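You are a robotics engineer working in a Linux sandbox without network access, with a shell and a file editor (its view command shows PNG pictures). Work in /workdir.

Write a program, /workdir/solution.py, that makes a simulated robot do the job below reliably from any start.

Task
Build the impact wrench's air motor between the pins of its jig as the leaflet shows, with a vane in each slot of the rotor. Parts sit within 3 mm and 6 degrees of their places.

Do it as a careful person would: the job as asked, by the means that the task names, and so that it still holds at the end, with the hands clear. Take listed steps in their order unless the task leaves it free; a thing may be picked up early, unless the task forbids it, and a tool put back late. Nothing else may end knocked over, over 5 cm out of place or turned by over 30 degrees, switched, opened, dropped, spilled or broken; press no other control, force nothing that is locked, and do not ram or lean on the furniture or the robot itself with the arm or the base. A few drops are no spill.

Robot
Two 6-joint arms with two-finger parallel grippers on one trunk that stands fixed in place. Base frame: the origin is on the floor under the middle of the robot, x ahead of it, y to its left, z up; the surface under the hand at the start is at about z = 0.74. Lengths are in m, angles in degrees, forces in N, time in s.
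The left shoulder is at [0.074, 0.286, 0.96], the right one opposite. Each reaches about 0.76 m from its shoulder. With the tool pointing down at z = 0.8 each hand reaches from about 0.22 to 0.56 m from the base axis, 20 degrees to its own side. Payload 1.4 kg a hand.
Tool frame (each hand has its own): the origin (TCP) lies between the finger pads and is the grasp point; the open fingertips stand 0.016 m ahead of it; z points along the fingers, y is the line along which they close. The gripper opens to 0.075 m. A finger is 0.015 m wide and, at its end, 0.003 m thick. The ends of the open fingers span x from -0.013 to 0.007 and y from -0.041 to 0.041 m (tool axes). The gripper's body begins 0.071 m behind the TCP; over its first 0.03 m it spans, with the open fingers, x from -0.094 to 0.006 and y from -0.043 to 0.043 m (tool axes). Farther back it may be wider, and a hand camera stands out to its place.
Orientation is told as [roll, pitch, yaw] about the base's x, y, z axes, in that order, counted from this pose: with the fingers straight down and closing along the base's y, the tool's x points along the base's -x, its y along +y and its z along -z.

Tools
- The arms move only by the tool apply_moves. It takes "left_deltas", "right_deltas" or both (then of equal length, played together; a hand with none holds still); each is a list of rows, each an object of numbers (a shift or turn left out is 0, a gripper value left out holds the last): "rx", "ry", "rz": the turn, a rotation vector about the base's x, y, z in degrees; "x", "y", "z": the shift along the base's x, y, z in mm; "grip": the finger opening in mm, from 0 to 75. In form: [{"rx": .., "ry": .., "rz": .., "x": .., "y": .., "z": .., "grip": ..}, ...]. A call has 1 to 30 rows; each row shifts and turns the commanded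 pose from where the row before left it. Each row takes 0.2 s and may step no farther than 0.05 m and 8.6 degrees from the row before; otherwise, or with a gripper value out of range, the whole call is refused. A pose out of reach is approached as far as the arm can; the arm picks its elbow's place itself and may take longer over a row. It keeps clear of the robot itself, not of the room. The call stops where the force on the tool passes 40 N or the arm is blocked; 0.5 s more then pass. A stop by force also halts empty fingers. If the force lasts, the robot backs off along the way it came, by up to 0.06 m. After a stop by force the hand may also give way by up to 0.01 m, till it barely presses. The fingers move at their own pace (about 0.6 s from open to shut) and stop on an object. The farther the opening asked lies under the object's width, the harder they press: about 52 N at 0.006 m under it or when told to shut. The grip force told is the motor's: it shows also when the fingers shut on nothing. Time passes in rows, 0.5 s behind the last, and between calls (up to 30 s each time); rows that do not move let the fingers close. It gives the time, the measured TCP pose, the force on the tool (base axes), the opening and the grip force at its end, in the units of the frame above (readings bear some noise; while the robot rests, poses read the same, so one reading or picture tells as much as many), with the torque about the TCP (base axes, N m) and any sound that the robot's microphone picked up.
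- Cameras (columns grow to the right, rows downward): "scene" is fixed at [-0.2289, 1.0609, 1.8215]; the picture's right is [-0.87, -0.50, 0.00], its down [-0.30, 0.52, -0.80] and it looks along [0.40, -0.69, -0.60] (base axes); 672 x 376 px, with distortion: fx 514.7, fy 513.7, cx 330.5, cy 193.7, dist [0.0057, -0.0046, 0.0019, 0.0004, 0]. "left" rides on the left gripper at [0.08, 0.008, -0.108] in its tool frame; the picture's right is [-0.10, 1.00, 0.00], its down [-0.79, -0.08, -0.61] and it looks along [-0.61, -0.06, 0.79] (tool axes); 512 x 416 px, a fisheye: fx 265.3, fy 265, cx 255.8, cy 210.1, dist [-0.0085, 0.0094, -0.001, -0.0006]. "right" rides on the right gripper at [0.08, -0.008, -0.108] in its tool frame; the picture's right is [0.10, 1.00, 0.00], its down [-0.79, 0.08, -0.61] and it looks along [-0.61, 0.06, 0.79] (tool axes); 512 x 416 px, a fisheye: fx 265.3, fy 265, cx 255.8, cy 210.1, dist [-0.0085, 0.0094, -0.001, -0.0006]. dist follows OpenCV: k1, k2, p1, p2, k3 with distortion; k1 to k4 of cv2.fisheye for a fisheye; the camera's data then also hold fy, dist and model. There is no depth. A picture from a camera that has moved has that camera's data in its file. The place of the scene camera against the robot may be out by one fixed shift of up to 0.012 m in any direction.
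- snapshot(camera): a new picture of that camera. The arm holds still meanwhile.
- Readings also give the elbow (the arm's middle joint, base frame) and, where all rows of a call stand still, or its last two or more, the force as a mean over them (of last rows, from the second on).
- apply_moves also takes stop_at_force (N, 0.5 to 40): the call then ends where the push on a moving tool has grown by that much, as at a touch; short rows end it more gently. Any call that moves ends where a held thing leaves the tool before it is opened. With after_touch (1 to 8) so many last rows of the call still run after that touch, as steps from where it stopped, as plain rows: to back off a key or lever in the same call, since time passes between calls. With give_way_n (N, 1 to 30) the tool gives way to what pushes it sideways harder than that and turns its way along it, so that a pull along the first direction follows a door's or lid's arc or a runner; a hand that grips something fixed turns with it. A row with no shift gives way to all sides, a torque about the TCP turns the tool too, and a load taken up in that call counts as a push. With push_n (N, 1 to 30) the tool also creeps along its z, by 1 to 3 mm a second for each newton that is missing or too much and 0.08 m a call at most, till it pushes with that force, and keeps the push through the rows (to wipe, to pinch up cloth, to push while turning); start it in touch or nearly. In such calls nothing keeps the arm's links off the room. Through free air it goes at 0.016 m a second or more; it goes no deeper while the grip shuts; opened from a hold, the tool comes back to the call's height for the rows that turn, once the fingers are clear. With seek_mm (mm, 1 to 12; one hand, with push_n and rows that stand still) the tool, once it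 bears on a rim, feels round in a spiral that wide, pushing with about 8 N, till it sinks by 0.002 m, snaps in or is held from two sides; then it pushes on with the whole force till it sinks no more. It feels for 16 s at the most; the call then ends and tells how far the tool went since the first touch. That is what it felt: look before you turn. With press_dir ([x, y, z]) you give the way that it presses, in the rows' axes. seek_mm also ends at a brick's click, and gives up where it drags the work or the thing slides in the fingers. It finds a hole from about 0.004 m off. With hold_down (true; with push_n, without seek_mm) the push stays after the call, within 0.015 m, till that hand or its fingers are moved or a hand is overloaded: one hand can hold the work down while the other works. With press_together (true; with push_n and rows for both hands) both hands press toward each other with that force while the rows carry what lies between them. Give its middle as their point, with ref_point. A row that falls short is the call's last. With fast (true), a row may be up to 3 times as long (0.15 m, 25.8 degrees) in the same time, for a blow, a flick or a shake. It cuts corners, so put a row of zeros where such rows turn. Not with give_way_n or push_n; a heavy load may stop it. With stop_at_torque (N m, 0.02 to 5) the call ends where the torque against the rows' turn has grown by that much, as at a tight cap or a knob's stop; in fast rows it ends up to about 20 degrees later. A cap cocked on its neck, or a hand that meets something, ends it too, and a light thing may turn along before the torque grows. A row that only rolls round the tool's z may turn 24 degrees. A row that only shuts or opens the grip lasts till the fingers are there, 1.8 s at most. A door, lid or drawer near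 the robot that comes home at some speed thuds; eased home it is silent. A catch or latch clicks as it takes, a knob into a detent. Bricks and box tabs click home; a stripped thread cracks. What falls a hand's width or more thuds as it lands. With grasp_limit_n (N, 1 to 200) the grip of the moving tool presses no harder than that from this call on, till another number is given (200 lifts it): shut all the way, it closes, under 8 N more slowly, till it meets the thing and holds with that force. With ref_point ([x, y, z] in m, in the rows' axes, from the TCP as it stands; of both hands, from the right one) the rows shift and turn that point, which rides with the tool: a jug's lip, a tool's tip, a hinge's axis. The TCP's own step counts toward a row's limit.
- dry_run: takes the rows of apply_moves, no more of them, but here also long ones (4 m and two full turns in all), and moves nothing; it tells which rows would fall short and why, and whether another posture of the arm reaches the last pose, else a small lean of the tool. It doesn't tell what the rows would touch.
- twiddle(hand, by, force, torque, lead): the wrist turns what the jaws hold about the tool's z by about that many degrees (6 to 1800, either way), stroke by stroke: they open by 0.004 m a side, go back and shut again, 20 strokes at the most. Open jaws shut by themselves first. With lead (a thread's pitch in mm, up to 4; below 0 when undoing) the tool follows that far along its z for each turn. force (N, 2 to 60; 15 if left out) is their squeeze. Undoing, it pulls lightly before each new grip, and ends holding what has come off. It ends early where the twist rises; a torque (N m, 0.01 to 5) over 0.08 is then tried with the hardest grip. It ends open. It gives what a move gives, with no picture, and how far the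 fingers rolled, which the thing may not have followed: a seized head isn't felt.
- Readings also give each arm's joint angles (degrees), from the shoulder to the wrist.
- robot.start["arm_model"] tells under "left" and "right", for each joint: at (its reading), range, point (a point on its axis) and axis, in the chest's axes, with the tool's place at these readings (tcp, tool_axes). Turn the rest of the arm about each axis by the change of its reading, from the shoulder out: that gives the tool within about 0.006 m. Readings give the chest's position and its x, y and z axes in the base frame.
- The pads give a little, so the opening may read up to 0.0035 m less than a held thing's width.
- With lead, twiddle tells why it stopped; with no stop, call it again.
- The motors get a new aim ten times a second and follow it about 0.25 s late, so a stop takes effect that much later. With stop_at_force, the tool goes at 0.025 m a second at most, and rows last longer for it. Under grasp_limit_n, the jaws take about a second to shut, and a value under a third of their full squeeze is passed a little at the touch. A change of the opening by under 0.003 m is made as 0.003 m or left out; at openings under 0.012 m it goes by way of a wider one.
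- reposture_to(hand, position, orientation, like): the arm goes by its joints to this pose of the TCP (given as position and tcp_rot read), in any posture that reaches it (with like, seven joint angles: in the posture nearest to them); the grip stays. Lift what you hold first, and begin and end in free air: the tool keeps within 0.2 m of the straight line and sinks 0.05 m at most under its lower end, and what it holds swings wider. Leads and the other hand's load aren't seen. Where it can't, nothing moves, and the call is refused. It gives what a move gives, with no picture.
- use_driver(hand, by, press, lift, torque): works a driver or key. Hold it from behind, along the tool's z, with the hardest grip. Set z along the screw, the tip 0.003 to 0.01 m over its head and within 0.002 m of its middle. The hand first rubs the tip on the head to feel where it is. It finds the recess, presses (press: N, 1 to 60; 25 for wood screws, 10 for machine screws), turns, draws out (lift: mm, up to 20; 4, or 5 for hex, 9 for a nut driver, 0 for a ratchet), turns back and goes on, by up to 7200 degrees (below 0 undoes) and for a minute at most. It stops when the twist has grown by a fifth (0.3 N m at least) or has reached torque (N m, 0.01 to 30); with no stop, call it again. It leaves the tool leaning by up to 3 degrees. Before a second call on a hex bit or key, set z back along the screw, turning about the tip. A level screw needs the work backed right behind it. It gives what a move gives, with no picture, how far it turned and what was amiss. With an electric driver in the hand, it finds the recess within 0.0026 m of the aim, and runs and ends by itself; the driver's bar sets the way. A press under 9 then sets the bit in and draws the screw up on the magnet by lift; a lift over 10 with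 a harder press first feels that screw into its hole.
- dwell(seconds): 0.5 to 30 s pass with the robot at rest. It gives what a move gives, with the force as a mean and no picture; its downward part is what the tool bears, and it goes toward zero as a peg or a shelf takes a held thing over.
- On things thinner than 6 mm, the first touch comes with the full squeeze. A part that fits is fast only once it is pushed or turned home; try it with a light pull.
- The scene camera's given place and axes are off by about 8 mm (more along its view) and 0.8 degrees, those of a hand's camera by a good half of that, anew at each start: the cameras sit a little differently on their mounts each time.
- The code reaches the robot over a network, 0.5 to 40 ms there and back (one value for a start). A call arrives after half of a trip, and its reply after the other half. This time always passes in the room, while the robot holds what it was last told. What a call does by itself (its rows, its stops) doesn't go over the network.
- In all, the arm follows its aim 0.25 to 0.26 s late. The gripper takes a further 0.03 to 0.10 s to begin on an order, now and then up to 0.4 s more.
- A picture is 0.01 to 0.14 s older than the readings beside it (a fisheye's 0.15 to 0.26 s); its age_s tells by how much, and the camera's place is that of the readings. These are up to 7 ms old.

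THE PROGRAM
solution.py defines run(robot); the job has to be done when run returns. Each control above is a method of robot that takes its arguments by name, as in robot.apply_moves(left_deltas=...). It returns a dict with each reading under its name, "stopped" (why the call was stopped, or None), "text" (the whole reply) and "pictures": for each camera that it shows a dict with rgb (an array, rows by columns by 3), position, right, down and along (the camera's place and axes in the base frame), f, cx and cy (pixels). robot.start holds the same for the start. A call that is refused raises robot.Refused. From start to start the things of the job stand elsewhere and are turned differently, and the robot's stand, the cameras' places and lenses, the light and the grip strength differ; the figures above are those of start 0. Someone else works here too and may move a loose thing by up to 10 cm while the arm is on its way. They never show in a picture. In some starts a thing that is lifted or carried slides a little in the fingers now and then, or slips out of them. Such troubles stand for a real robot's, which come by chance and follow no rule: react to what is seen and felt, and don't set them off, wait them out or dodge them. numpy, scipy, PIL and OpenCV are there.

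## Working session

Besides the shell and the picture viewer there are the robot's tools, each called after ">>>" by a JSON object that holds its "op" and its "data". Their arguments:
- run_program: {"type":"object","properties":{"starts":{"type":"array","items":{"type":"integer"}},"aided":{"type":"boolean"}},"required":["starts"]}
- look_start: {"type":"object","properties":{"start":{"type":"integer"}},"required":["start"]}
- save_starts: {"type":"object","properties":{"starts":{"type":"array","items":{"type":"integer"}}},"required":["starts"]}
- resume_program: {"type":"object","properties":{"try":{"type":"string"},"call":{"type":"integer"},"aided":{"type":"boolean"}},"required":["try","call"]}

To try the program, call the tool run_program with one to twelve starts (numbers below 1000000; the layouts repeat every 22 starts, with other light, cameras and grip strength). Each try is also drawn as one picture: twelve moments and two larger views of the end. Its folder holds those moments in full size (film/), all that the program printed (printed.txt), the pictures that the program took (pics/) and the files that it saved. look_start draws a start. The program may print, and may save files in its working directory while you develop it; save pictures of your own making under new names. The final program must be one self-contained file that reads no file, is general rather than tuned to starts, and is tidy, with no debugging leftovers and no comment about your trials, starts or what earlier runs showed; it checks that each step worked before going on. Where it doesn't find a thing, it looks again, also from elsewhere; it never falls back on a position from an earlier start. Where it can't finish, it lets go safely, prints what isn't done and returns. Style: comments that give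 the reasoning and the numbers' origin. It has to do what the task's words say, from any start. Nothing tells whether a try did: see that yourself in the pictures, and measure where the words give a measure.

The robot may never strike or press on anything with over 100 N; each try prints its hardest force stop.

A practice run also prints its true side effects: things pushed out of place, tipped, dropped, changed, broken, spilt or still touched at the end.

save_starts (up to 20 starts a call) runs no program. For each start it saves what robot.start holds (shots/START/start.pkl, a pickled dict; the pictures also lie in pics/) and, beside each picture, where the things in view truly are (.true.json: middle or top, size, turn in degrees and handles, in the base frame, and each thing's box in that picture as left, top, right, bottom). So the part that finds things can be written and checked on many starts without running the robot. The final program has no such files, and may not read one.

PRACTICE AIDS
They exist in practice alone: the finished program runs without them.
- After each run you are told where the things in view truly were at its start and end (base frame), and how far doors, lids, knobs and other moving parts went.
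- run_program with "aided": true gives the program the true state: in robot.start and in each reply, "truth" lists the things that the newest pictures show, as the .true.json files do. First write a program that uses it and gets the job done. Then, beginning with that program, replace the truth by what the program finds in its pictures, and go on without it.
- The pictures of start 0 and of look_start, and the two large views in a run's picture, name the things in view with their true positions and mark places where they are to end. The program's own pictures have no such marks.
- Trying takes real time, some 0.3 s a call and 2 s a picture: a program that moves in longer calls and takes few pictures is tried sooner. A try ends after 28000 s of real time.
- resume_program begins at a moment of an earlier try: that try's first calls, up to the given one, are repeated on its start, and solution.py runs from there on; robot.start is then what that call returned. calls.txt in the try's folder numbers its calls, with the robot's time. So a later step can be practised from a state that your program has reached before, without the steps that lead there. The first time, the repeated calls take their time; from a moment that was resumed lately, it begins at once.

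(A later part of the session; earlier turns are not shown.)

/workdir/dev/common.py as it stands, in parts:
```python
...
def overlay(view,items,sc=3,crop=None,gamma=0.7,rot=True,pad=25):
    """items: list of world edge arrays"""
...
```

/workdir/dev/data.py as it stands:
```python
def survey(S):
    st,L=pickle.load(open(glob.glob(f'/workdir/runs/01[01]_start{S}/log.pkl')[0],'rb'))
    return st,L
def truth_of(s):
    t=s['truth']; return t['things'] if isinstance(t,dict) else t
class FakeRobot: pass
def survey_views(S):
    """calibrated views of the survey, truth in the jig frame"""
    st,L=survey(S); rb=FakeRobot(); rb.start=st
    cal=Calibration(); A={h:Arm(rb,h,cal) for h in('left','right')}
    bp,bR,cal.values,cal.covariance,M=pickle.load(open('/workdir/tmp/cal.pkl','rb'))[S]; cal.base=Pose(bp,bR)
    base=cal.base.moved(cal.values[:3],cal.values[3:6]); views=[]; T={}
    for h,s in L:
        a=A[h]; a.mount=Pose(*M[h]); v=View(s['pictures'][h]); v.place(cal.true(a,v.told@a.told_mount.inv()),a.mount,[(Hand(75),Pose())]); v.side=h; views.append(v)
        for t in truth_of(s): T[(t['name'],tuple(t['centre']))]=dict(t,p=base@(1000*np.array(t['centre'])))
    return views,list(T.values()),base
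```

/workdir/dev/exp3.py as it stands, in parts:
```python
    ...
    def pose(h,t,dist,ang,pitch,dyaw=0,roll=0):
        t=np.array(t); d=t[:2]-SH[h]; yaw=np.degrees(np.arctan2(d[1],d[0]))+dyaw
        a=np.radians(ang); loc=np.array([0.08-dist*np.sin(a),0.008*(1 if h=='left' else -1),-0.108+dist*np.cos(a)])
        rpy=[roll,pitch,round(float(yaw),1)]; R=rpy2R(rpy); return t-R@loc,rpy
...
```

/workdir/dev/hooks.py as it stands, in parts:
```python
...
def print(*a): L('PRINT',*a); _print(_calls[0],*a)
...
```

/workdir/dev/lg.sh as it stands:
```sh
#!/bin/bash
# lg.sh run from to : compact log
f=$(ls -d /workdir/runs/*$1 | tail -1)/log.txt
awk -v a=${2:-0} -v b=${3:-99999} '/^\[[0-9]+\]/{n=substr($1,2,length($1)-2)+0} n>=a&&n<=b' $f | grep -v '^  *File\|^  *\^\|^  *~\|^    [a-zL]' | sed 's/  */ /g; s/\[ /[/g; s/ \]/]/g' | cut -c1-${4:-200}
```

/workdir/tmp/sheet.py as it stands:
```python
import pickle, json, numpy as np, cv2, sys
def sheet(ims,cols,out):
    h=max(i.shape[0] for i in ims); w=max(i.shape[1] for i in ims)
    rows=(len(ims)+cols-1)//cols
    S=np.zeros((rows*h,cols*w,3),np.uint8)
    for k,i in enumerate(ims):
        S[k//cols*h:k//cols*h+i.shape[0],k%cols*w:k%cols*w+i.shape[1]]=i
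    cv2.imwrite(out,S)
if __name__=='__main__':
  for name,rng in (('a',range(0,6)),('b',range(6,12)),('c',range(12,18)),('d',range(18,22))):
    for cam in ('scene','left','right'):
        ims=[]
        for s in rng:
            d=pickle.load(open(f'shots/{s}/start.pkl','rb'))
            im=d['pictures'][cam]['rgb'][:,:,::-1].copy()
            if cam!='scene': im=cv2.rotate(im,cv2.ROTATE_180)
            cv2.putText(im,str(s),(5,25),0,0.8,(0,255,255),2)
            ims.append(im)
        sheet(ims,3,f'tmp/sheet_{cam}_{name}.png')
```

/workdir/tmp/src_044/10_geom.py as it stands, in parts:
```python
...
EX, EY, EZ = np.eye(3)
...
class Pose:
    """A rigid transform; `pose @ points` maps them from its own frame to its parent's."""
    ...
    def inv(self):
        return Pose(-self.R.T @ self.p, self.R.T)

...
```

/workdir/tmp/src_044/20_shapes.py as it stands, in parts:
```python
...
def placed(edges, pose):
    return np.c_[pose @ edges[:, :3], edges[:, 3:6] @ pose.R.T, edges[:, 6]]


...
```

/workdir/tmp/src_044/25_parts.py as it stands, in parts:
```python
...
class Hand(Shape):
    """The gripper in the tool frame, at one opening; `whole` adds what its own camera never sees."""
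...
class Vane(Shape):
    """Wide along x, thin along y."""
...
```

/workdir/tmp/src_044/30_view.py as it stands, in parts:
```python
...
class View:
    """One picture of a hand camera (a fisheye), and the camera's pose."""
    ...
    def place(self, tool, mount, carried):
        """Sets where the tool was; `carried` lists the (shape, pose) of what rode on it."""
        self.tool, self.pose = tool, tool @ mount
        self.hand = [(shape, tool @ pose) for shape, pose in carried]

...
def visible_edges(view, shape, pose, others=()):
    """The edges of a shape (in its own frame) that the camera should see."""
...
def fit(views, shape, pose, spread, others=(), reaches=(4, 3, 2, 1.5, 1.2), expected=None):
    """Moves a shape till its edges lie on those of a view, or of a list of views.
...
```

```bash
cd /workdir && grep -v "^\[.*\] look\|move " runs/050_start350/log.txt | cut -c1-170 | head -120; cat dev/l.sh
```

```text
[413] STEP ['vane'] 4 
[440] find rack True [ -10.5 -153.     1. ] y-80.9 t1.0 cpu 4
[440] find bronze end plate True [-15.9 260.5   1.2] y-54.5 t0.8 cpu 5
[440]   spots [[18, -74, 0], [-84, 406, 0], [-46, -144, 0]] last [array([  9.1,   8.6, 101.4]), array([11.8, -5.9, 97.6]), array([-29.2, -53.3, 102.8])]
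[451]   lying vane [444, 447, 451] spot [ 18. -74.   0.] 0.54 [ 16.5 -67.7   4. ] head -27 flat
[451] plan rotor left merit 87 pick yaw -60 lean 25 set yaw -0 lean 25 goal [-0.1  0.3 28. ] y90.0 t0.0 0.3s
[451] >> close_on
[456]   see_seated rotor True 0.70/165 [ 0.2  0.4 28. ] y31.2 t0.0 moved [ 0.3  0.1 -0.1 -0.   0.   1.1]
[459]   see_seated rotor True 0.73/142 [ 0.4  0.1 28.1] y30.3 t0.0 moved [ 0.1 -0.3  0.1 -0.  -0.  -0.9]
[462]   see_seated rotor True 0.72/142 [ 0.4  0.1 28.1] y30.3 t0.1 moved [ 0. -0. -0. -0. -0.  0.]
[465]   see_seated rotor True 0.73/160 [ 0.3  0.1 28. ] y30.9 t0.1 moved [-0.1  0.1 -0.1  0.  -0.   0.6]
[468]   see_seated rotor True 0.73/139 [ 0.2 -0.  28.1] y30.5 t0.1 moved [-0.1 -0.2  0.1 -0.   0.  -0.4]
[469]   shut at 9.3
[470] >> let_go
[474]   see_seated rotor True 0.72/158 [ 0.2 -0.  28.1] y90.5 t0.0 moved [ 0.3 -0.3  0.1  0.   0.   0.5]
[474] plan vane none 0.0s
[474] plan vane none 0.0s
[474] plan vane right merit 18 pick yaw 63 lean 35 set yaw -27 lean 35 goal [-120.8   17.7    1.5] y-27.5 t90.0 0.7s
[474] >> close_on
[479]   see vane True 0.65/55 [ -0.9 -58.8   3.8] y60.2 t90.0 moved [ 0.4 -0.3 -0.2  0.   0.  -2.3]
[482]   see vane True 0.63/35 [ -0.4 -58.9   4. ] y58.8 t90.0 moved [ 0.4 -0.1  0.1  0.   0.  -1.4]
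[485]   see vane False 0.73/24 [ -0.9 -59.    3.4] y60.0 t90.0 moved 
[485] << TROUBLE close_on the vane is not where it was
[485] PRINT the vane is not where it was; looking again
[485] STEP ['vane'] 4 doubt
[491]   see_seated rotor True 0.72/155 [ 0.2 -0.3 28.1] y90.8 t0.0 moved [-0.1 -0.3 -0.  -0.  -0.   0.4]
[491]   slot 91 1.5
[491]   slot 151 None
[491]   slot -149 1.6
[491]   slot -89 1.2
[491]   slot 31 None
[494]   see_seated rotor True 0.75/159 [ 0.2  0.2 28. ] y90.9 t0.0 moved [ 0.1  0.5 -0.1 -0.   0.   0. ]
[494]   slot -29 None
[521] find rack True [ -12.4 -153.2    3.3] y-80.8 t0.3 cpu 26
[521] find bronze end plate True [-16.3 260.3   1.3] y-53.8 t1.1 cpu 27
[521] STEP ['vane'] 4 
[521]   spots [[28, -74, 0], [-80, 396, 0], [-36, -132, 0]] last [array([11.8, -5.9, 97.6]), array([-29.2, -53.3, 102.8]), array([ -0.4, -58.9,   4. ])]
[532]   lying vane [524, 528, 532] spot [ 28. -74.   0.] 0.57 [ 15.6 -63.6   3.1] head -24 flat
[532] plan vane none 0.0s
[532] plan vane none 0.1s
[532] plan vane right merit 23 pick yaw 66 lean 30 set yaw 21 lean 30 goal [-169.1  102.7    1.5] y20.7 t90.0 0.9s
[532] >> close_on
[536]   see vane True 0.71/62 [ -1.  -56.2   2.7] y64.4 t90.0 moved [ 1.7 -0.9 -0.4  0.   0.  -1.4]
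[539]   see vane True 0.69/45 [ -1.7 -56.1   2.5] y65.0 t90.0 moved [-0.8  0.2 -0.1  0.  -0.   0.6]
[542]   see vane True 0.63/31 [ -1.  -56.5   2.2] y65.7 t90.0 moved [ 0.8 -0.4 -0.3  0.  -0.   0.7]
[545]   see vane False 0.40/19 [ -5.4 -55.4   1.5] y68.5 t90.0 moved 
[545] << TROUBLE close_on the vane is not where it was
[545] PRINT the vane is not where it was; looking again
[545] STEP ['vane'] 4 doubt
[551]   see_seated rotor True 0.71/165 [ 0.2 -0.2 28.1] y90.7 t0.0 moved [-0.  -0.4  0.1  0.  -0.  -0.2]
[551]   slot 91 1.5
[551]   slot 151 None
[551]   slot -149 1.3
[551]   slot -89 1.5
[551]   slot 31 None
[554]   see_seated rotor True 0.74/149 [ 0.2  0.1 28.1] y90.6 t0.0 moved [ 0.   0.3 -0.  -0.  -0.  -0. ]
[554]   slot -29 None
[580] find rack True [ -12.  -153.7    2.9] y-81.0 t0.2 cpu 49
[580] find bronze end plate True [-16.4 259.2   1. ] y-53.8 t1.5 cpu 50
[580] STEP ['vane'] 4 
[580]   spots [[4, -56, 0], [-84, 406, 0], [-34, -132, 0]] last [array([-29.2, -53.3, 102.8]), array([ -0.4, -58.9,   4. ]), array([ -1. , -56.5,   2.2])]
[592]   lying vane [584, 588, 592] spot [  4. -56.   0.] 0.74 [ 24.4 -74.3   1.5] head 2 flat
[592] plan vane none 0.0s
[592] plan vane right merit 64 pick yaw 2 lean 50 set yaw 77 lean 50 goal [-114.6   58.5    1.5] y166.8 t90.0 0.7s
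[592] >> close_on
[597]   see vane True 0.83/88 [  4.3 -74.6   1.1] y92.2 t90.0 moved [-0.1  0.3 -0.3 -0.   0.   0.4]
[600]   see vane True 0.77/88 [  4.3 -75.1   1. ] y91.8 t90.0 moved [ 0.  -0.4 -0.1 -0.  -0.  -0.4]
[603]   see vane True 0.75/73 [  4.6 -77.4   1. ] y91.7 t90.0 moved [ 0.3 -2.3 -0.  -0.  -0.  -0.1]
[606]   see vane True 0.76/88 [  4.6 -77.5   0.8] y91.4 t90.0 moved [-0.  -0.1 -0.2 -0.  -0.  -0.2]
[608]   shut at 9.9
[609] >> set_down [-114.6   58.5    1.5] y166.8 t90.0
[612]   grip 0.79/37 [-1.1 -0.1  1.2  0.1  2.4  0. ]
[613] >> let_go
[625]   lying vane [619, 622, 625] spot [-110.    78.     1.5] 0.80 [-110.2   82.9    1.1] head 74 flat
[625] plan vane left merit 32 pick yaw 74 lean -30 set yaw -59 lean 60 goal [14.3  8.4 53.1] y30.6 t0.0 0.0s
[625] >> close_on
[629]   see vane True 0.67/88 [-115.5   63.6    1.1] y164.1 t90.0 moved [ 0.3 -0.   0.   0.   0.   0.3]
[632]   see vane True 0.60/88 [-115.6   63.9    1.1] y163.4 t90.0 moved [-0.1  0.3 -0.   0.   0.  -0.7]
[635]   see vane True 0.56/84 [-116.8   62.3    1.1] y163.9 t90.0 moved [-1.3 -1.6  0.   0.  -0.   0.5]
[638]   see vane True 0.56/88 [-116.8   62.2    1.1] y163.6 t90.0 moved [ 0.  -0.   0.   0.   0.  -0.3]
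[640]   shut at 9.6
[645]   grip 0.24/55 [0. 0. 0. 0. 0. 0.]
[645] >> enter [  8.2 -14.2  40. ] y-60.0 t0.0
[645] >> align [  8.2 -14.2  43. ] y-60.0 t0.0
[648]   grip 0.49/42 [-0.9 -0.3 -0.5 -0.  -0.   0. ]
[648]   see_seated rotor True 0.59/37 [ 0.4  0.  28.1] y90.6 t0.0 moved [ 0.2 -0.1  0.   0.1  0.   0. ]
[648]   miss [-1.  -1.1  1.6 -0.2  0.1 -0.4]
[651]   grip 0.40/41 [0. 0. 0. 0. 0. 0.]
[651]   see_seated rotor True 0.67/51 [ 0.5  0.1 27.9] y90.6 t0.0 moved [ 0.1  0.1 -0.2 -0.   0.   0. ]
[651]   miss [ 0.3  0.7 -0.8  0.3 -0.1  0.2]
[651] >> lower [  8.2 -14.2  33. ] y-60.0 t0.0
[654]   see_seated rotor True 0.53/28 [ 0.6  0.2 28. ] y90.6 t0.0 moved [ 0.1  0.1  0.  -0.   0.   0. ]
[654]   miss [ 1.  -5.2  8.5 -1.2 -0.7 -0.4]
[654] << lower 8.5
[654] >> lower [  8.2 -14.2  33. ] y-60.0 t0.0
[658]   see_seated rotor True 0.75/50 [ 0.6  0.3 28.1] y90.6 t0.0 moved [ 0.1  0.1  0.1  0.  -0.   0. ]
[658]   miss [ 1.1 -5.2  8.4 -1.7 -0.7 -0.6]
[658] << lower 8.4
[658] >> lower [  8.2 -14.2  33. ] y-60.0 t0.0
[662]   see_seated rotor True 0.76/49 [ 0.6  0.2 28. ] y90.6 t0.0 moved [ 0.  -0.2 -0.1 -0.  -0.   0. ]
[662]   miss [ 1.2 -4.7  8.6 -1.8 -0.8 -0.8]
[662] << lower 8.6
[662] >> align [  9.5 -13.5  43. ] y-60.0 t0.0
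[665]   grip 0.44/42 [ 0.  -0.1 -0.  -0.  -0.   0. ]
[665]   see_seated rotor True 0.69/55 [ 0.5  0.1 28. ] y90.6 t0.0 moved [-0.2 -0.1 -0.  -0.   0.   0. ]
[665]   miss [-1.2 -0.2  0.2 -0.2  0.3  0.3]
[668]   grip 0.46/42 [-0.  -0.1 -0.  -0.  -0.   0. ]
[668]   see_seated rotor True 0.42/46 [ 0.4  0.2 27.9] y90.6 t0.0 moved [-0.   0.1 -0.1  0.   0.   0. ]
[668]   miss [-0.1  0.2  0.1 -0.1 -0.2 -0.2]
[668] >> lower [  9.5 -13.5  33. ] y-60.0 t0.0
[671]   see_seated rotor True 0.49/69 [ 0.6  0.2 28. ] y90.6 t0.0 moved [ 0.2 -0.1  0.1  0.   0.  -0. ]
[671]   miss [ 1.5 -5.1  8.7 -1.1 -0.6 -0.7]
[671] << lower 8.7
[671] >> lower [  9.5 -13.5  33. ] y-60.0 t0.0
[675]   see_seated rotor True 0.58/29 [ 0.6  0.2 28. ] y90.6 t0.0 moved [-0. -0.  0. -0.  0.  0.]
[675]   miss [ 1.4 -5.6  8.6 -1.4 -0.8 -1. ]
[675] << lower 8.6
[675] >> lower [  9.5 -13.5  33. ] y-60.0 t0.0
[679]   see_seated rotor True 0.57/41 [-1.3 -0.6 27.8] y90.6 t0.0 moved [-1.9 -0.7 -0.2  0.  -0.   0. ]
[679]   miss [ 3.5 -5.8  8.7 -1.6 -0.6 -0.9]
#!/bin/bash
# l.sh run from to : terser log
/workdir/dev/lg.sh $1 $2 $3 | sed 's/corr.*lag/lag/; s/ F \[[^]]*\]//; s/moved.*//; s/ look right/ R/; s/ look left/ L/; s/tool //; s/ t0\.[0-9]//g' | cut -c1-${4:-130}
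```

```bash
cd /workdir && grep -v "^\[.*\] look\|move \|see_seated\|grip \|>> lower\|<< lower" runs/050_start350/log.txt | cut -c1-150 | awk -F'[][]' '$2>=679 && $2<=850'; python dev/show.py 050_start350 4 400 479,482,485,545,635,648,651,654 - 
```

```text
[679]   miss [ 3.5 -5.8  8.7 -1.6 -0.6 -0.9]
[679] >> align [  6.8 -14.8  43. ] y-60.0 t0.0
[682]   miss [-0.8 -0.1 -0.2 -0.2 -0.1 -0.4]
[685]   miss [ 0.8 -3.8  8.4 -1.  -0.7 -0.4]
[690]   miss [-0.4 -5.7  8.3 -1.3 -0.6 -0.5]
[695]   miss [ 1.3 -3.9  8.3 -1.4 -0.5 -0.5]
[695] << TROUBLE enter the vane doesn't go in
[698] >> enter [  8.2 -14.2  40. ] y-60.0 t0.0
[698] >> align [  8.2 -14.2  43. ] y-60.0 t0.0
[701]   miss [ 2.6  1.7  0.5 -0.2  0.4  0.1]
[704]   miss [ 0.4  0.6 -0.6  0.3 -0.4  0.1]
[707]   miss [ 1.4 -4.4  8.6 -1.4 -0.7 -0.5]
[711]   miss [ 1.2 -5.6  8.7 -1.7 -0.5 -0.7]
[715]   miss [ 0.9 -5.3  8.6 -1.9 -0.6 -0.6]
[715] >> align [  9.5 -13.5  43. ] y-60.0 t0.0
[718]   miss [-0.4 -1.5  0.1 -0.1 -0.  -0. ]
[721]   miss [ 0.7  0.7 -0.1 -0.   0.2  0.1]
[724]   miss [-0.5  1.  -0.9  0.1  0.1  0.1]
[724] >> seat [  8.2 -14.2  25. ] y-60.0 t0.0
[727]   miss [-0.2  2.  -0.6  0.2  0.1  0.3]
[727] >> let_go
[734]   slot 30 -0.2
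[734] STEP ['vane'] 3 
[734]   spots [[4, -56, 0], [-84, 406, 0], [-34, -132, 0]] last [array([ -0.4, -58.9,   4. ]), array([ -1. , -56.5,   2.2])]
[745]   lying vane [737, 741, 745] spot [  4. -56.   0.] 0.63 [ 11.6 -56.9   1.5] head -3 flat
[745] plan rotor left merit 87 pick yaw -60 lean 25 set yaw 0 lean 25 goal [-0.1 -0.2 28. ] y150.0 t0.0 0.3s
[745] >> close_on
[756]   shut at 9.0
[757] >> let_go
[761] plan vane none 0.0s
[761] plan vane none 0.0s
[761] plan vane right merit 12 pick yaw 87 lean 40 set yaw 117 lean 40 goal [-179.8   74.9    1.5] y117.2 t90.0 0.4s
[761] >> close_on
[766]   see vane False 0.86/15 [ -8.2 -55.8   1.6] y89.3 t90.0 moved 
[766] << TROUBLE close_on the vane is not where it was
[766] PRINT the vane is not where it was; looking again
[766] STEP ['vane'] 3 doubt
[772]   slot 150 1.2
[772]   slot -150 None
[772]   slot -90 0.8
[772]   slot 30 None
[772]   slot 90 1.1
[775]   slot -30 1.6
[802] find rack True [ -11.3 -153.8    2.1] y-80.9 t0.7 cpu 95
[802] find bronze end plate True [-16.4 260.8   1.9] y-54.4 t0.6 cpu 96
[802] STEP ['vane'] 3 
[802]   spots [[18, -58, 0], [-84, 404, 0], [-34, -132, 0]] last [array([ -1. , -56.5,   2.2]), array([ -8.4, -55.9,   1.5])]
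[814]   lying vane [806, 810, 814] spot [ 18. -58.   0.] 0.62 [ 11.7 -56.6   1.5] head -3 flat
[814] plan rotor right merit 82 pick yaw 70 lean 45 set yaw 10 lean 45 goal [ 0.1  0.1 28. ] y90.0 t0.0 0.2s
[814] >> close_on
[829]   shut at 9.3
[830] >> let_go
[834] plan vane none 0.0s
[834] plan vane none 0.0s
[834] plan vane right merit -25 pick yaw 87 lean 40 set yaw 27 lean 40 goal [-149.1   61.8    1.5] y27.1 t90.0 0.4s
[834] >> close_on
[838]   see vane False 0.87/25 [ -8.4 -55.2   2.2] y88.2 t90.0 moved 
[838] << TROUBLE close_on the vane is not where it was
[838] PRINT the vane is not where it was; looking again
[838] STEP ['vane'] 3 doubt
[844]   slot 90 1.2
[844]   slot 150 None
[844]   slot -150 1.1
[844]   slot -90 2.1
[844]   slot 30 1.6
[847]   slot -31 None
```

View /workdir/tmp/a.png

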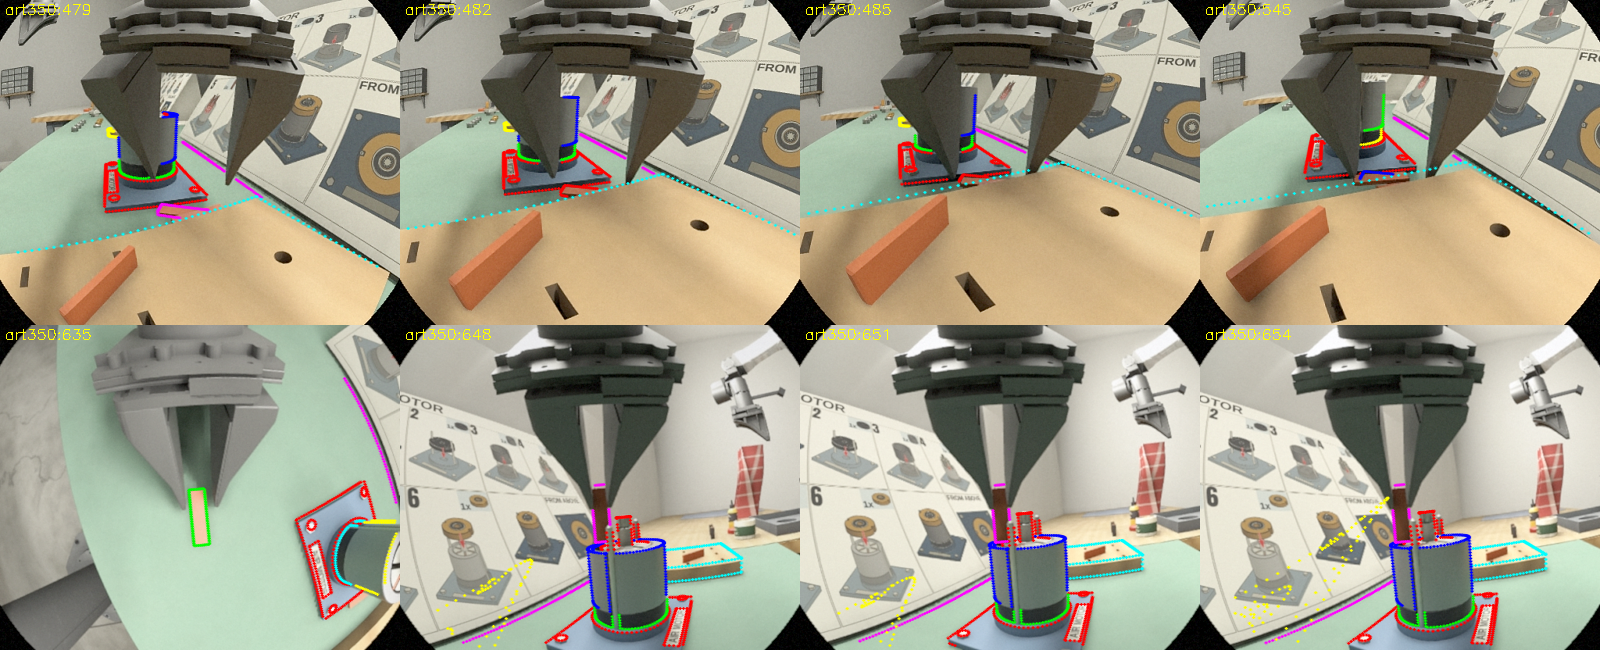

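```bash
cd /workdir && cat > tmp/v12.py <<'E'
exec(open('/workdir/dev/common.py').read())
import sys
run=sys.argv[1]; T=pickle.load(open(f'runs/{run}/truth.pkl','rb')); V=pickle.load(open(f'runs/{run}/views.pkl','rb'))
print(type(T), list(T)[:5] if isinstance(T,dict) else T[0])
k=[k for k in T if k>=648][0]; print(k,T[k]); print(V[648].keys(), V[648]['things'][-3:])
E
python tmp/v12.py 050_start350 | cut -c1-2500; sed -n 1,40p dev/hooks.py | cut -c1-250
```

```text
<class 'dict'> [417, 420, 423, 426, 431]
648 [('black', 551, 55, 762, -90, 0), ('cyl', 551, 55, 788, -90, 0), ('rotor', 552, 55, 793, 31, 0), ('bronze', 536, 315, 746, 126, 0), ('vane', 540, 48, 788, 29, 0), ('vane', 510, -83, 763, 118, 90), ('vane', 552, 42, 788, -91, 0), ('vane', 562, -1, 741, 87, 90), ('vane', 567, 59, 831, -150, 0), ('rack', 540, -96, 749, -81, 0)]
dict_keys(['pic', 'side', 'tool', 'mount', 'opening', 'things']) [('Vane', None, None), ('Vane', None, None), ('Vane', (array([-116.83,   62.23,    1.13]), array([[-0.96,  0.  ,  0.28],
       [ 0.28, -0.  ,  0.96],
       [ 0.  ,  1.  ,  0.  ]])), (array([24.39, -0.12, 32.07]), array([[-0.  ,  0.5 , -0.87],
       [ 1.  , -0.  , -0.  ],
       [-0.  , -0.87, -0.5 ]])))]

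# ---- development hooks (not part of the final program)
import pickle, time, traceback, builtins, os, glob
np.set_printoptions(precision=1,suppress=True,linewidth=170)
_log=open('log.txt','w'); _n=[0]; _t0=time.process_time(); _calls=[0]
def L(*a):
    builtins.print(f'[{_calls[0]}]',*a,file=_log,flush=True)
_print=print
def print(*a): L('PRINT',*a); _print(_calls[0],*a)
_names={'black end plate':'black','motor cylinder':'cyl','slotted rotor':'rotor','bronze end plate':'bronze','fibre vane':'vane','vane rack':'rack'}
TRUTH={}
class Spy:
    def __init__(s,r): s.r=r; s.start=r.start; s.Refused=r.Refused; s.truth=None
    def __getattr__(s,n):
        f=getattr(s.r,n)
        def g(**k):
            _calls[0]+=1; o=f(**k)
            for l in o.get('text','').split('\n'):
                if 'short' in l or 'reach' in l: L('TEXT',l[:200])
            if o.get('stopped') or 'sound' in o.get('text','').lower() or 'hear' in o.get('text','').lower(): L('STOP/SOUND',n,o.get('stopped'),[l for l in o['text'].split('\n') if 'sound' in l.lower() or 'hear' in l.lower()])
            if n=='snapshot':
                s.pic=o['pictures'][k['camera']]; s.picn=_calls[0]; t=o.get('truth')
                if t: TRUTH[s.picn]=[(_names[x['name']],*np.round(1000*np.array(x['centre'])).astype(int).tolist(),int(x['yaw']),int(x['tilt'])) for x in (t['things'] if isinstance(t,dict) else t) if x['name'] in _names]
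            return o
        return g
VIEWS={}
def P(p): return f'{p.p} y{p.yaw:.1f} t{p.tilt:.1f}' if p else 'None'
_look=Bench.look
def look(self,arm,*a):
    v=_look(self,arm,*a)
    v.n=self.robot.picn; VIEWS[v.n]=state(self,arm,v.tool); v.rec=VIEWS[v.n]
    L('look',arm.side,'A' if v.anchored else '-','tool',v.tool.p,'corr',v.tool.minus(self.calibration.true(arm,arm.reading)),'lag',arm.reading.minus(arm.aim)[:3],'open %.1f'%arm.opening,'F',arm.force,('held '+P(v.tool@arm.held.grip)) if arm.held else
    return v
def things_of(b): return [(type(t.shape).__name__,(t.pose.p,t.pose.R) if t.pose else None,(t.grip.p,t.grip.R) if t.grip else None) for t in b.things]
def state(b,arm,tool):
    return dict(pic=b.robot.pic,side=arm.side,tool=(tool.p,tool.R),mount=(arm.mount.p,arm.mount.R),opening=arm.opening,things=things_of(b))
Bench.look=look
def seeing(name):
    f=getattr(Bench,name)
    def see(self,view,thing,*a,**k):
```

```bash
cd /workdir && cat > tmp/v12.py <<'E'
exec(open('/workdir/dev/common.py').read())
import sys
run=sys.argv[1]; T=pickle.load(open(f'runs/{run}/truth.pkl','rb')); V=pickle.load(open(f'runs/{run}/views.pkl','rb'))
for k in sorted(T):
    if not int(sys.argv[2])<=k<=int(sys.argv[3]) or k not in V: continue
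    tool=Pose(*V[k]['tool']); jig=np.array([t[1:3] for t in T[k] if t[0]=='black'][0]+(740,),float)
    for n,p,g in V[k]['things']:
        if n=='Vane' and (g or p):
            mid=(tool@Pose(*g) if g else Pose(*p))@(EZ*20); tr=min([t for t in T[k] if t[0]=='vane'],key=lambda t:np.linalg.norm(np.array(t[1:4])-jig-mid))
            print(k,'held' if g else 'lies','believed',mid,'true',np.array(tr[1:4])-jig,tr[4:],'tool',tool.p, 'tipz %.1f'%(tool@Hand(0).points)[:,2].min())
E
python tmp/v12.py 050_start350 595 730
```

```text
597 lies believed [ 24.27 -73.87   1.14] true [ 24. -74.   1.] (-88, 90) tool [  3.7  -76.87  41.13] tipz 25.9
600 lies believed [ 24.3  -74.46   0.99] true [ 24. -74.   1.] (-88, 90) tool [  2.55 -75.22  25.77] tipz 10.5
603 lies believed [ 24.57 -76.84   0.99] true [ 24. -74.   1.] (-88, 90) tool [  4.23 -74.01  18.47] tipz 3.3
606 lies believed [ 24.57 -77.03   0.84] true [ 24. -74.   1.] (-88, 90) tool [  1.83 -78.3   15.49] tipz 0.2
612 held believed [-109.76   77.74   15.45] true [-109.   78.   15.] (-16, 91) tool [-115.44   54.09   30.08] tipz 14.8
619 lies believed [-110.    78.     1.5] true [-109.   82.    1.] (-16, 90) tool [-108.91   77.82  120.54] tipz 104.5
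622 lies believed [-110.    78.     1.5] true [-109.   82.    1.] (-16, 90) tool [-110.66   79.09  117.81] tipz 101.7
625 lies believed [-110.    78.     1.5] true [-109.   82.    1.] (-16, 90) tool [-109.84   80.35  119.28] tipz 103.2
629 lies believed [-110.01   82.87    1.13] true [-109.   82.    1.] (-16, 90) tool [-104.02  102.42   43.11] tipz 26.0
632 lies believed [-109.86   83.08    1.12] true [-109.   82.    1.] (-16, 90) tool [-103.8   101.65   28.39] tipz 11.3
635 lies believed [-111.29   81.48    1.13] true [-109.   82.    1.] (-16, 90) tool [-104.36  100.21   18.54] tipz 1.4
638 lies believed [-111.19   81.42    1.13] true [-109.   82.    1.] (-16, 90) tool [-106.17   98.94   18.43] tipz 1.3
645 held believed [ 15.62  12.78 115.16] true [ 17.   9. 115.] (-149, 1) tool [  7.45  26.3  133.23] tipz 119.7
648 held believed [14.15  6.98 92.75] true [16.  4. 91.] (-150, 0) tool [  6.56  20.7  109.83] tipz 96.2
651 held believed [14.52  9.09 90.15] true [16.  6. 88.] (-149, 0) tool [  6.82  22.56 107.38] tipz 93.7
654 held believed [17.78  4.87 89.48] true [20.  2. 88.] (-150, 1) tool [  9.87  18.71 106.31] tipz 92.9
658 held believed [17.74  5.15 89.5 ] true [19.  2. 88.] (-150, 2) tool [  9.8   19.15 106.19] tipz 92.9
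662 held believed [17.54  5.5  89.59] true [19.  2. 88.] (-150, 2) tool [  9.59  19.53 106.25] tipz 92.9
665 held believed [12.95  9.16 91.22] true [15.  6. 89.] (-149, 1) tool [  5.4   22.87 108.34] tipz 94.7
668 held believed [13.55  9.98 91.  ] true [16.  7. 89.] (-150, 0) tool [  6.12  23.71 108.09] tipz 94.5
671 held believed [17.53  6.52 89.61] true [20.  4. 88.] (-150, 1) tool [  9.96  20.51 106.42] tipz 93.0
675 held believed [17.56  6.03 89.53] true [20.  3. 88.] (-151, 1) tool [  9.99  20.09 106.28] tipz 92.9
679 held believed [17.53  6.27 89.53] true [20.  3. 88.] (-151, 2) tool [  9.95  20.4  106.21] tipz 92.9
682 held believed [14.46  6.66 90.72] true [17.  4. 89.] (-150, 0) tool [  7.14  20.43 108.02] tipz 94.4
685 held believed [17.56  4.57 89.36] true [20.  2. 88.] (-150, 1) tool [  9.98  18.47 106.44] tipz 93.0
690 held believed [17.54  2.42 89.29] true [20.  0. 88.] (-150, 1) tool [  9.97  16.44 106.28] tipz 92.9
695 held believed [17.63  4.66 89.31] true [20.  2. 88.] (-150, 1) tool [ 10.07  18.74 106.26] tipz 92.9
698 held believed [ 13.43   8.69 114.56] true [ 16.   6. 113.] (-150, 0) tool [  5.97  22.44 131.68] tipz 118.1
701 held believed [15.96 11.36 91.41] true [18.  8. 90.] (-150, 1) tool [  8.54  25.12 108.6 ] tipz 95.0
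704 held believed [14.53  9.18 90.89] true [16.  6. 89.] (-149, 0) tool [  6.94  22.67 108.01] tipz 94.3
707 held believed [17.68  5.55 89.68] true [20.  3. 88.] (-150, 1) tool [  9.88  19.51 106.33] tipz 92.9
711 held believed [17.75  4.62 89.64] true [20.  2. 88.] (-150, 1) tool [ 10.03  18.7  106.23] tipz 92.9
715 held believed [17.74  4.85 89.53] true [20.  2. 88.] (-150, 2) tool [  9.94  18.98 106.04] tipz 92.8
718 held believed [14.19  8.42 90.92] true [16.  6. 89.] (-150, 0) tool [  6.81  22.13 108.03] tipz 94.4
721 held believed [14.13 10.84 90.92] true [16.  8. 89.] (-149, 1) tool [  6.81  24.57 108.1 ] tipz 94.4
724 held believed [12.94 10.37 80.02] true [15.  8. 78.] (-149, 1) tool [ 5.6  24.05 97.22] tipz 83.5
727 held believed [13.42 10.01 72.31] true [16.  7. 71.] (-149, 1) tool [ 6.06 23.61 89.55] tipz 75.9
```

```bash
cd /workdir && cat dev/common.py | cut -c1-200; grep -n "class Vane" -A22 src/25_parts.py; grep -n "^def fit" -A14 src/30_view.py;  grep "^\[\(629\|632\|635\|638\|645\|648\|651\|724\|727\)\] look" runs/050_start350/log.txt | cut -c1-150
```

```text
import sys, glob, pickle, json, os
sys.path.insert(0,'/workdir/tmp'); sys.path.insert(0,'/workdir/dev')
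from sheet import sheet
for _f in sorted(glob.glob('/workdir/src/*.py')): exec(compile(open(_f).read(),_f,'exec'))
exec(open('/workdir/dev/data.py').read())
np.set_printoptions(precision=2,suppress=True,linewidth=170)
def overlay(view,items,sc=3,crop=None,gamma=0.7,rot=True,pad=25):
    """items: list of world edge arrays"""
    pts=[view.pixels(e[:,:3]) for e in items]
    if crop is None:
        a=np.vstack(pts); lo=np.maximum(a.min(0)-pad,0).astype(int); hi=np.minimum(a.max(0)+pad,[512,416]).astype(int); crop=[*lo,*hi]
    im=(255*(view.rgb[crop[1]:crop[3],crop[0]:crop[2],::-1]/255)**gamma).astype(np.uint8)
    if sc is None or sc>20: sc=min(8,(sc or 600)/max(im.shape[:2]))
    im=cv2.resize(im,None,fx=sc,fy=sc,interpolation=cv2.INTER_CUBIC)
    cols=[(0,0,255),(255,0,255),(255,255,0),(0,255,255),(0,255,0),(255,0,0)]
    for k,p in enumerate(pts):
        for q in p: cv2.circle(im,tuple((((q-crop[:2]+.5)*sc-.5)*16).astype(int)),14,cols[k%6],-1,cv2.LINE_AA,4)
    return cv2.rotate(im,cv2.ROTATE_180) if rot else im
from kin import rpy2R
def mount0(h):
    sg=1 if h=='left' else -1
    return Pose([80,7.7*sg,-108.3],Rotation.from_matrix(np.array([[-97*sg,995,0],[-787,-77*sg,-612],[-609,-60*sg,791]]).T/1000).as_matrix())
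def fit_dims(cls,names,obs,iters=(2,1.5,1.5,1.2,1.2,1.2),prior=.5):
    """obs: list of [view, pose, others]"""
    def make(d):
        s=cls.__new__(cls); s.__dict__.update(zip(names,d)); s.__init__(); return s
    d=np.array([getattr(cls,n) for n in names],float)
    for reach in iters:
        H=np.eye(len(d))*prior; g=np.zeros(len(d)); K=[]; rs=[]; sh=make(d); shs=[make(d+1e-4*e) for e in np.eye(len(d))]
        for v,pose,others in obs:
            eye=pose.inv()@v.pose.p; e=sh.edges(eye); P=pose@e[:,:3]
            keep=v.shows(v.pixels(P))&~hidden(P,v.pose.p,[(sh,pose)],-.3)&~hidden(P,v.pose.p,others,.8)
            off,B,clear=edge_equations(v,placed(e,pose),pose.p,reach); w=np.sqrt(clear)*keep/(1+(off/(.4*reach))**2)
            def dP(s):
                e2=s.edges(eye)
                return ((e2[:,:3]-e[:,:3])@pose.R.T/1e-4*B[:,:3]).sum(1) if len(e2)==len(e) else np.zeros(len(e))
            A=np.column_stack([dP(s) for s in shs])*w[:,None]; B=B*w[:,None]; r=off*w; rs.append(off[keep&(clear>.6)])
            Bi=np.linalg.solve(B.T@B+np.eye(6)*.2,B.T); Ap=A-B@Bi@A; H+=Ap.T@Ap; g+=Ap.T@(r-B@Bi@r); K.append((A,Bi,r))
        dd=np.linalg.solve(H,g); d=d+dd
        for o,(A,Bi,r) in zip(obs,K): y=Bi@(r-A@dd); o[1]=o[1].moved(y[:3],y[3:])
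    print(cls.__name__,dict(zip(names,d.round(2).tolist())),'med',np.median(np.abs(np.concatenate(rs))).round(3))
    return make(d)
198:class Vane(Shape):
199-    """Wide along x, thin along y."""
200-    NAME = "vane"
201-    HALF_X, HALF_Y, HEIGHT = 5.5, 1.5, 40.0
202-
203-    def __init__(self):
204-        self.solids = [block(-self.HALF_X, self.HALF_X, -self.HALF_Y, self.HALF_Y, 0, self.HEIGHT)]
205-
206-    def edges(self, eye):
207-        return box_outline((self.HALF_X, self.HALF_Y, self.HEIGHT), eye, RED, 1.2)
208-
209-
210-def box_outline(size, eye, kind, step):
211-    """The edges of a box (half length, half width, height) at which a seen face meets an unseen one."""
212-    half, middle = np.array(size) * [1, 1, 0.5], EZ * size[2] / 2
213-    seen = lambda normal: normal @ (eye - middle) > np.abs(normal) @ half
214-    out = []
215-    for front in np.vstack([np.eye(3), -np.eye(3)]):
216-        for back in np.vstack([np.eye(3), -np.eye(3)]):
217-            if front @ back == 0 and seen(front) and not seen(back):
218-                along = np.cross(front, back)
219-                out.append(line(middle + (front + back - along) * half, middle + (front + back + along) * half, kind, step))
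220-    return np.vstack(out)
148:def fit(views, shape, pose, spread, others=(), reaches=(4, 3, 2, 1.5, 1.2), expected=None):
149-    """Moves a shape till its edges lie on those of a view, or of a list of views.
150-
151-    `spread` tells how far it may lie from `expected`.
152-    """
153-    expected = expected or pose
154-    prior = np.linalg.inv(covariance(spread))
155-    for reach in reaches:
156-        sights = [(view, placed(visible_edges(view, shape, pose, others), pose)) for view in np.atleast_1d(views)]
157-        equations = [edge_equations(view, edges, pose.p, reach) for view, edges in sights if len(edges) >= 8]
158-        if not equations:
159-            return Fit(pose)
160-        offset, rows, clear = (np.concatenate(parts) for parts in zip(*equations))
161-        pull, step = prior @ expected.minus(pose), np.zeros(6)
162-        for scale in (0.6, 0.4, 0.3, 0.3):
[629] look left A tool [-104.   102.4   43.1] corr [ 0.8  1.1 -0.6  0.2 -0.1 -0.3] lag [0.  0.4 1. ] open 19.4 F [-1.2  0.3  0.5] 
[632] look left - tool [-103.8  101.7   28.4] corr [ 1.   1.5 -0.8  0.3 -0.1 -0.3] lag [0.9 1.1 1.7] open 19.4 F [1.1 0.2 1.7] 
[635] look left - tool [-104.4  100.2   18.5] corr [ 1.1  1.5 -0.9  0.3 -0.1 -0.3] lag [1.1 0.4 2.3] open 19.4 F [-3.1  0.5  2.7] 
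[638] look left - tool [-106.2   98.9   18.4] corr [ 1.   1.5 -0.9  0.3 -0.1 -0.3] lag [1.1 0.1 2.8] open 19.4 F [-1.9  0.5  1.5] 
[645] look left A tool [  7.4  26.3 133.2] corr [ 0.2  3.1  0.2 -0.3 -0.3  0.2] lag [0.8 1.  1.6] open 9.6 F [ 0.  -0.3  1.7] held [15.8 12.6 95.2] y3
[648] look left A tool [  6.6  20.7 109.8] corr [ 0.2  2.9  0.6 -0.2 -0.3  0.4] lag [1.  0.1 1.8] open 9.6 F [0.9 1.4 0.8] held [14.2  6.9 72.7] y30.2
[651] look left A tool [  6.8  22.6 107.4] corr [ 0.4  3.   0.6 -0.1 -0.2  0.3] lag [0.8 0.6 0.9] open 9.6 F [-1.8  0.5 -0.3] held [14.5  9.2 70.1] y3
[724] look left A tool [ 5.6 24.  97.2] corr [ 0.5  3.   0.4 -0.1 -0.3  0.5] lag [-0.2  1.1  0.4] open 9.6 F [-0.9  0.6  1.2] held [12.9 10.4 60. ] y3
[727] look left A tool [ 6.1 23.6 89.6] corr [ 0.4  3.3  0.3 -0.1 -0.3  0.6] lag [-0.2  1.7  0.9] open 9.6 F [-1.8  1.3  1.2] held [13.4 10.1 52.3] y3
```

```bash
cd /workdir && cat > tmp/v13.py <<'E'
exec(open('/workdir/dev/common.py').read())
run='050_start350'; V=pickle.load(open(f'runs/{run}/views.pkl','rb'))
G=[Pose(*g) for n,p,g in V[645]['things'] if g][0]; print('grip',G.p, 'mid',G@(EZ*20), 'across',G.R[:,1])
ims=[]
for k in (635,638,645,648,651,698,701,724):
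    r=V[k]; v=View(r['pic']); v.place(Pose(),Pose(*r['mount']),[(Hand(r['opening']),Pose())]); tool=Pose(*r['tool'])
    g0=G if k>640 else tool.inv()@[Pose(*p) for n,p,g in r['things'] if n=='Vane' and p][0]
    f=fit(v,Vane(),g0,[5,5,5,.3,.3,.3],[])
    print(k,'%.2f/%d'%(f.score,f.count),'shift in vane axes',(G.inv()@f.pose).p,'start',(G.inv()@g0).p, 'eye',G.inv()@v.pose.p)
    ims.append(overlay(v,[placed(visible_edges(v,Vane(),f.pose,[]),f.pose)],4))
h=max(i.shape[0] for i in ims); cv2.imwrite('tmp/a.png',np.hstack([np.pad(i,((0,h-i.shape[0]),(0,4),(0,0))) for i in ims[:6]]))
E
python tmp/v13.py
```

```text
grip [25.32  0.13 32.61] mid [ 7.99  0.05 22.62] across [ 0.5  -0.   -0.87]
635 0.58/84 shift in vane axes [ 1.07 -1.39 -1.62] start [ 1.08 -2.09 -1.58] eye [  7.58 145.72  21.76]
638 0.56/88 shift in vane axes [-0.14 -1.26  0.05] start [-0.07 -1.69  0.  ] eye [  7.58 145.72  21.76]
645 0.61/57 shift in vane axes [-0.1  -8.68 -0.53] start [0. 0. 0.] eye [  7.58 145.72  21.76]
648 0.45/57 shift in vane axes [-0.54 -8.62 -0.33] start [0. 0. 0.] eye [  7.58 145.72  21.76]
651 0.34/57 shift in vane axes [-0.3  -4.38 -1.16] start [0. 0. 0.] eye [  7.58 145.72  21.76]
698 0.68/57 shift in vane axes [-0.28 -9.36 -0.39] start [0. 0. 0.] eye [  7.58 145.72  21.76]
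701 0.60/57 shift in vane axes [-0.16 -9.13 -0.52] start [0. 0. 0.] eye [  7.58 145.72  21.76]
724 0.21/59 shift in vane axes [-0.74 -0.21 -1.66] start [0. 0. 0.] eye [  7.58 145.72  21.76]
```

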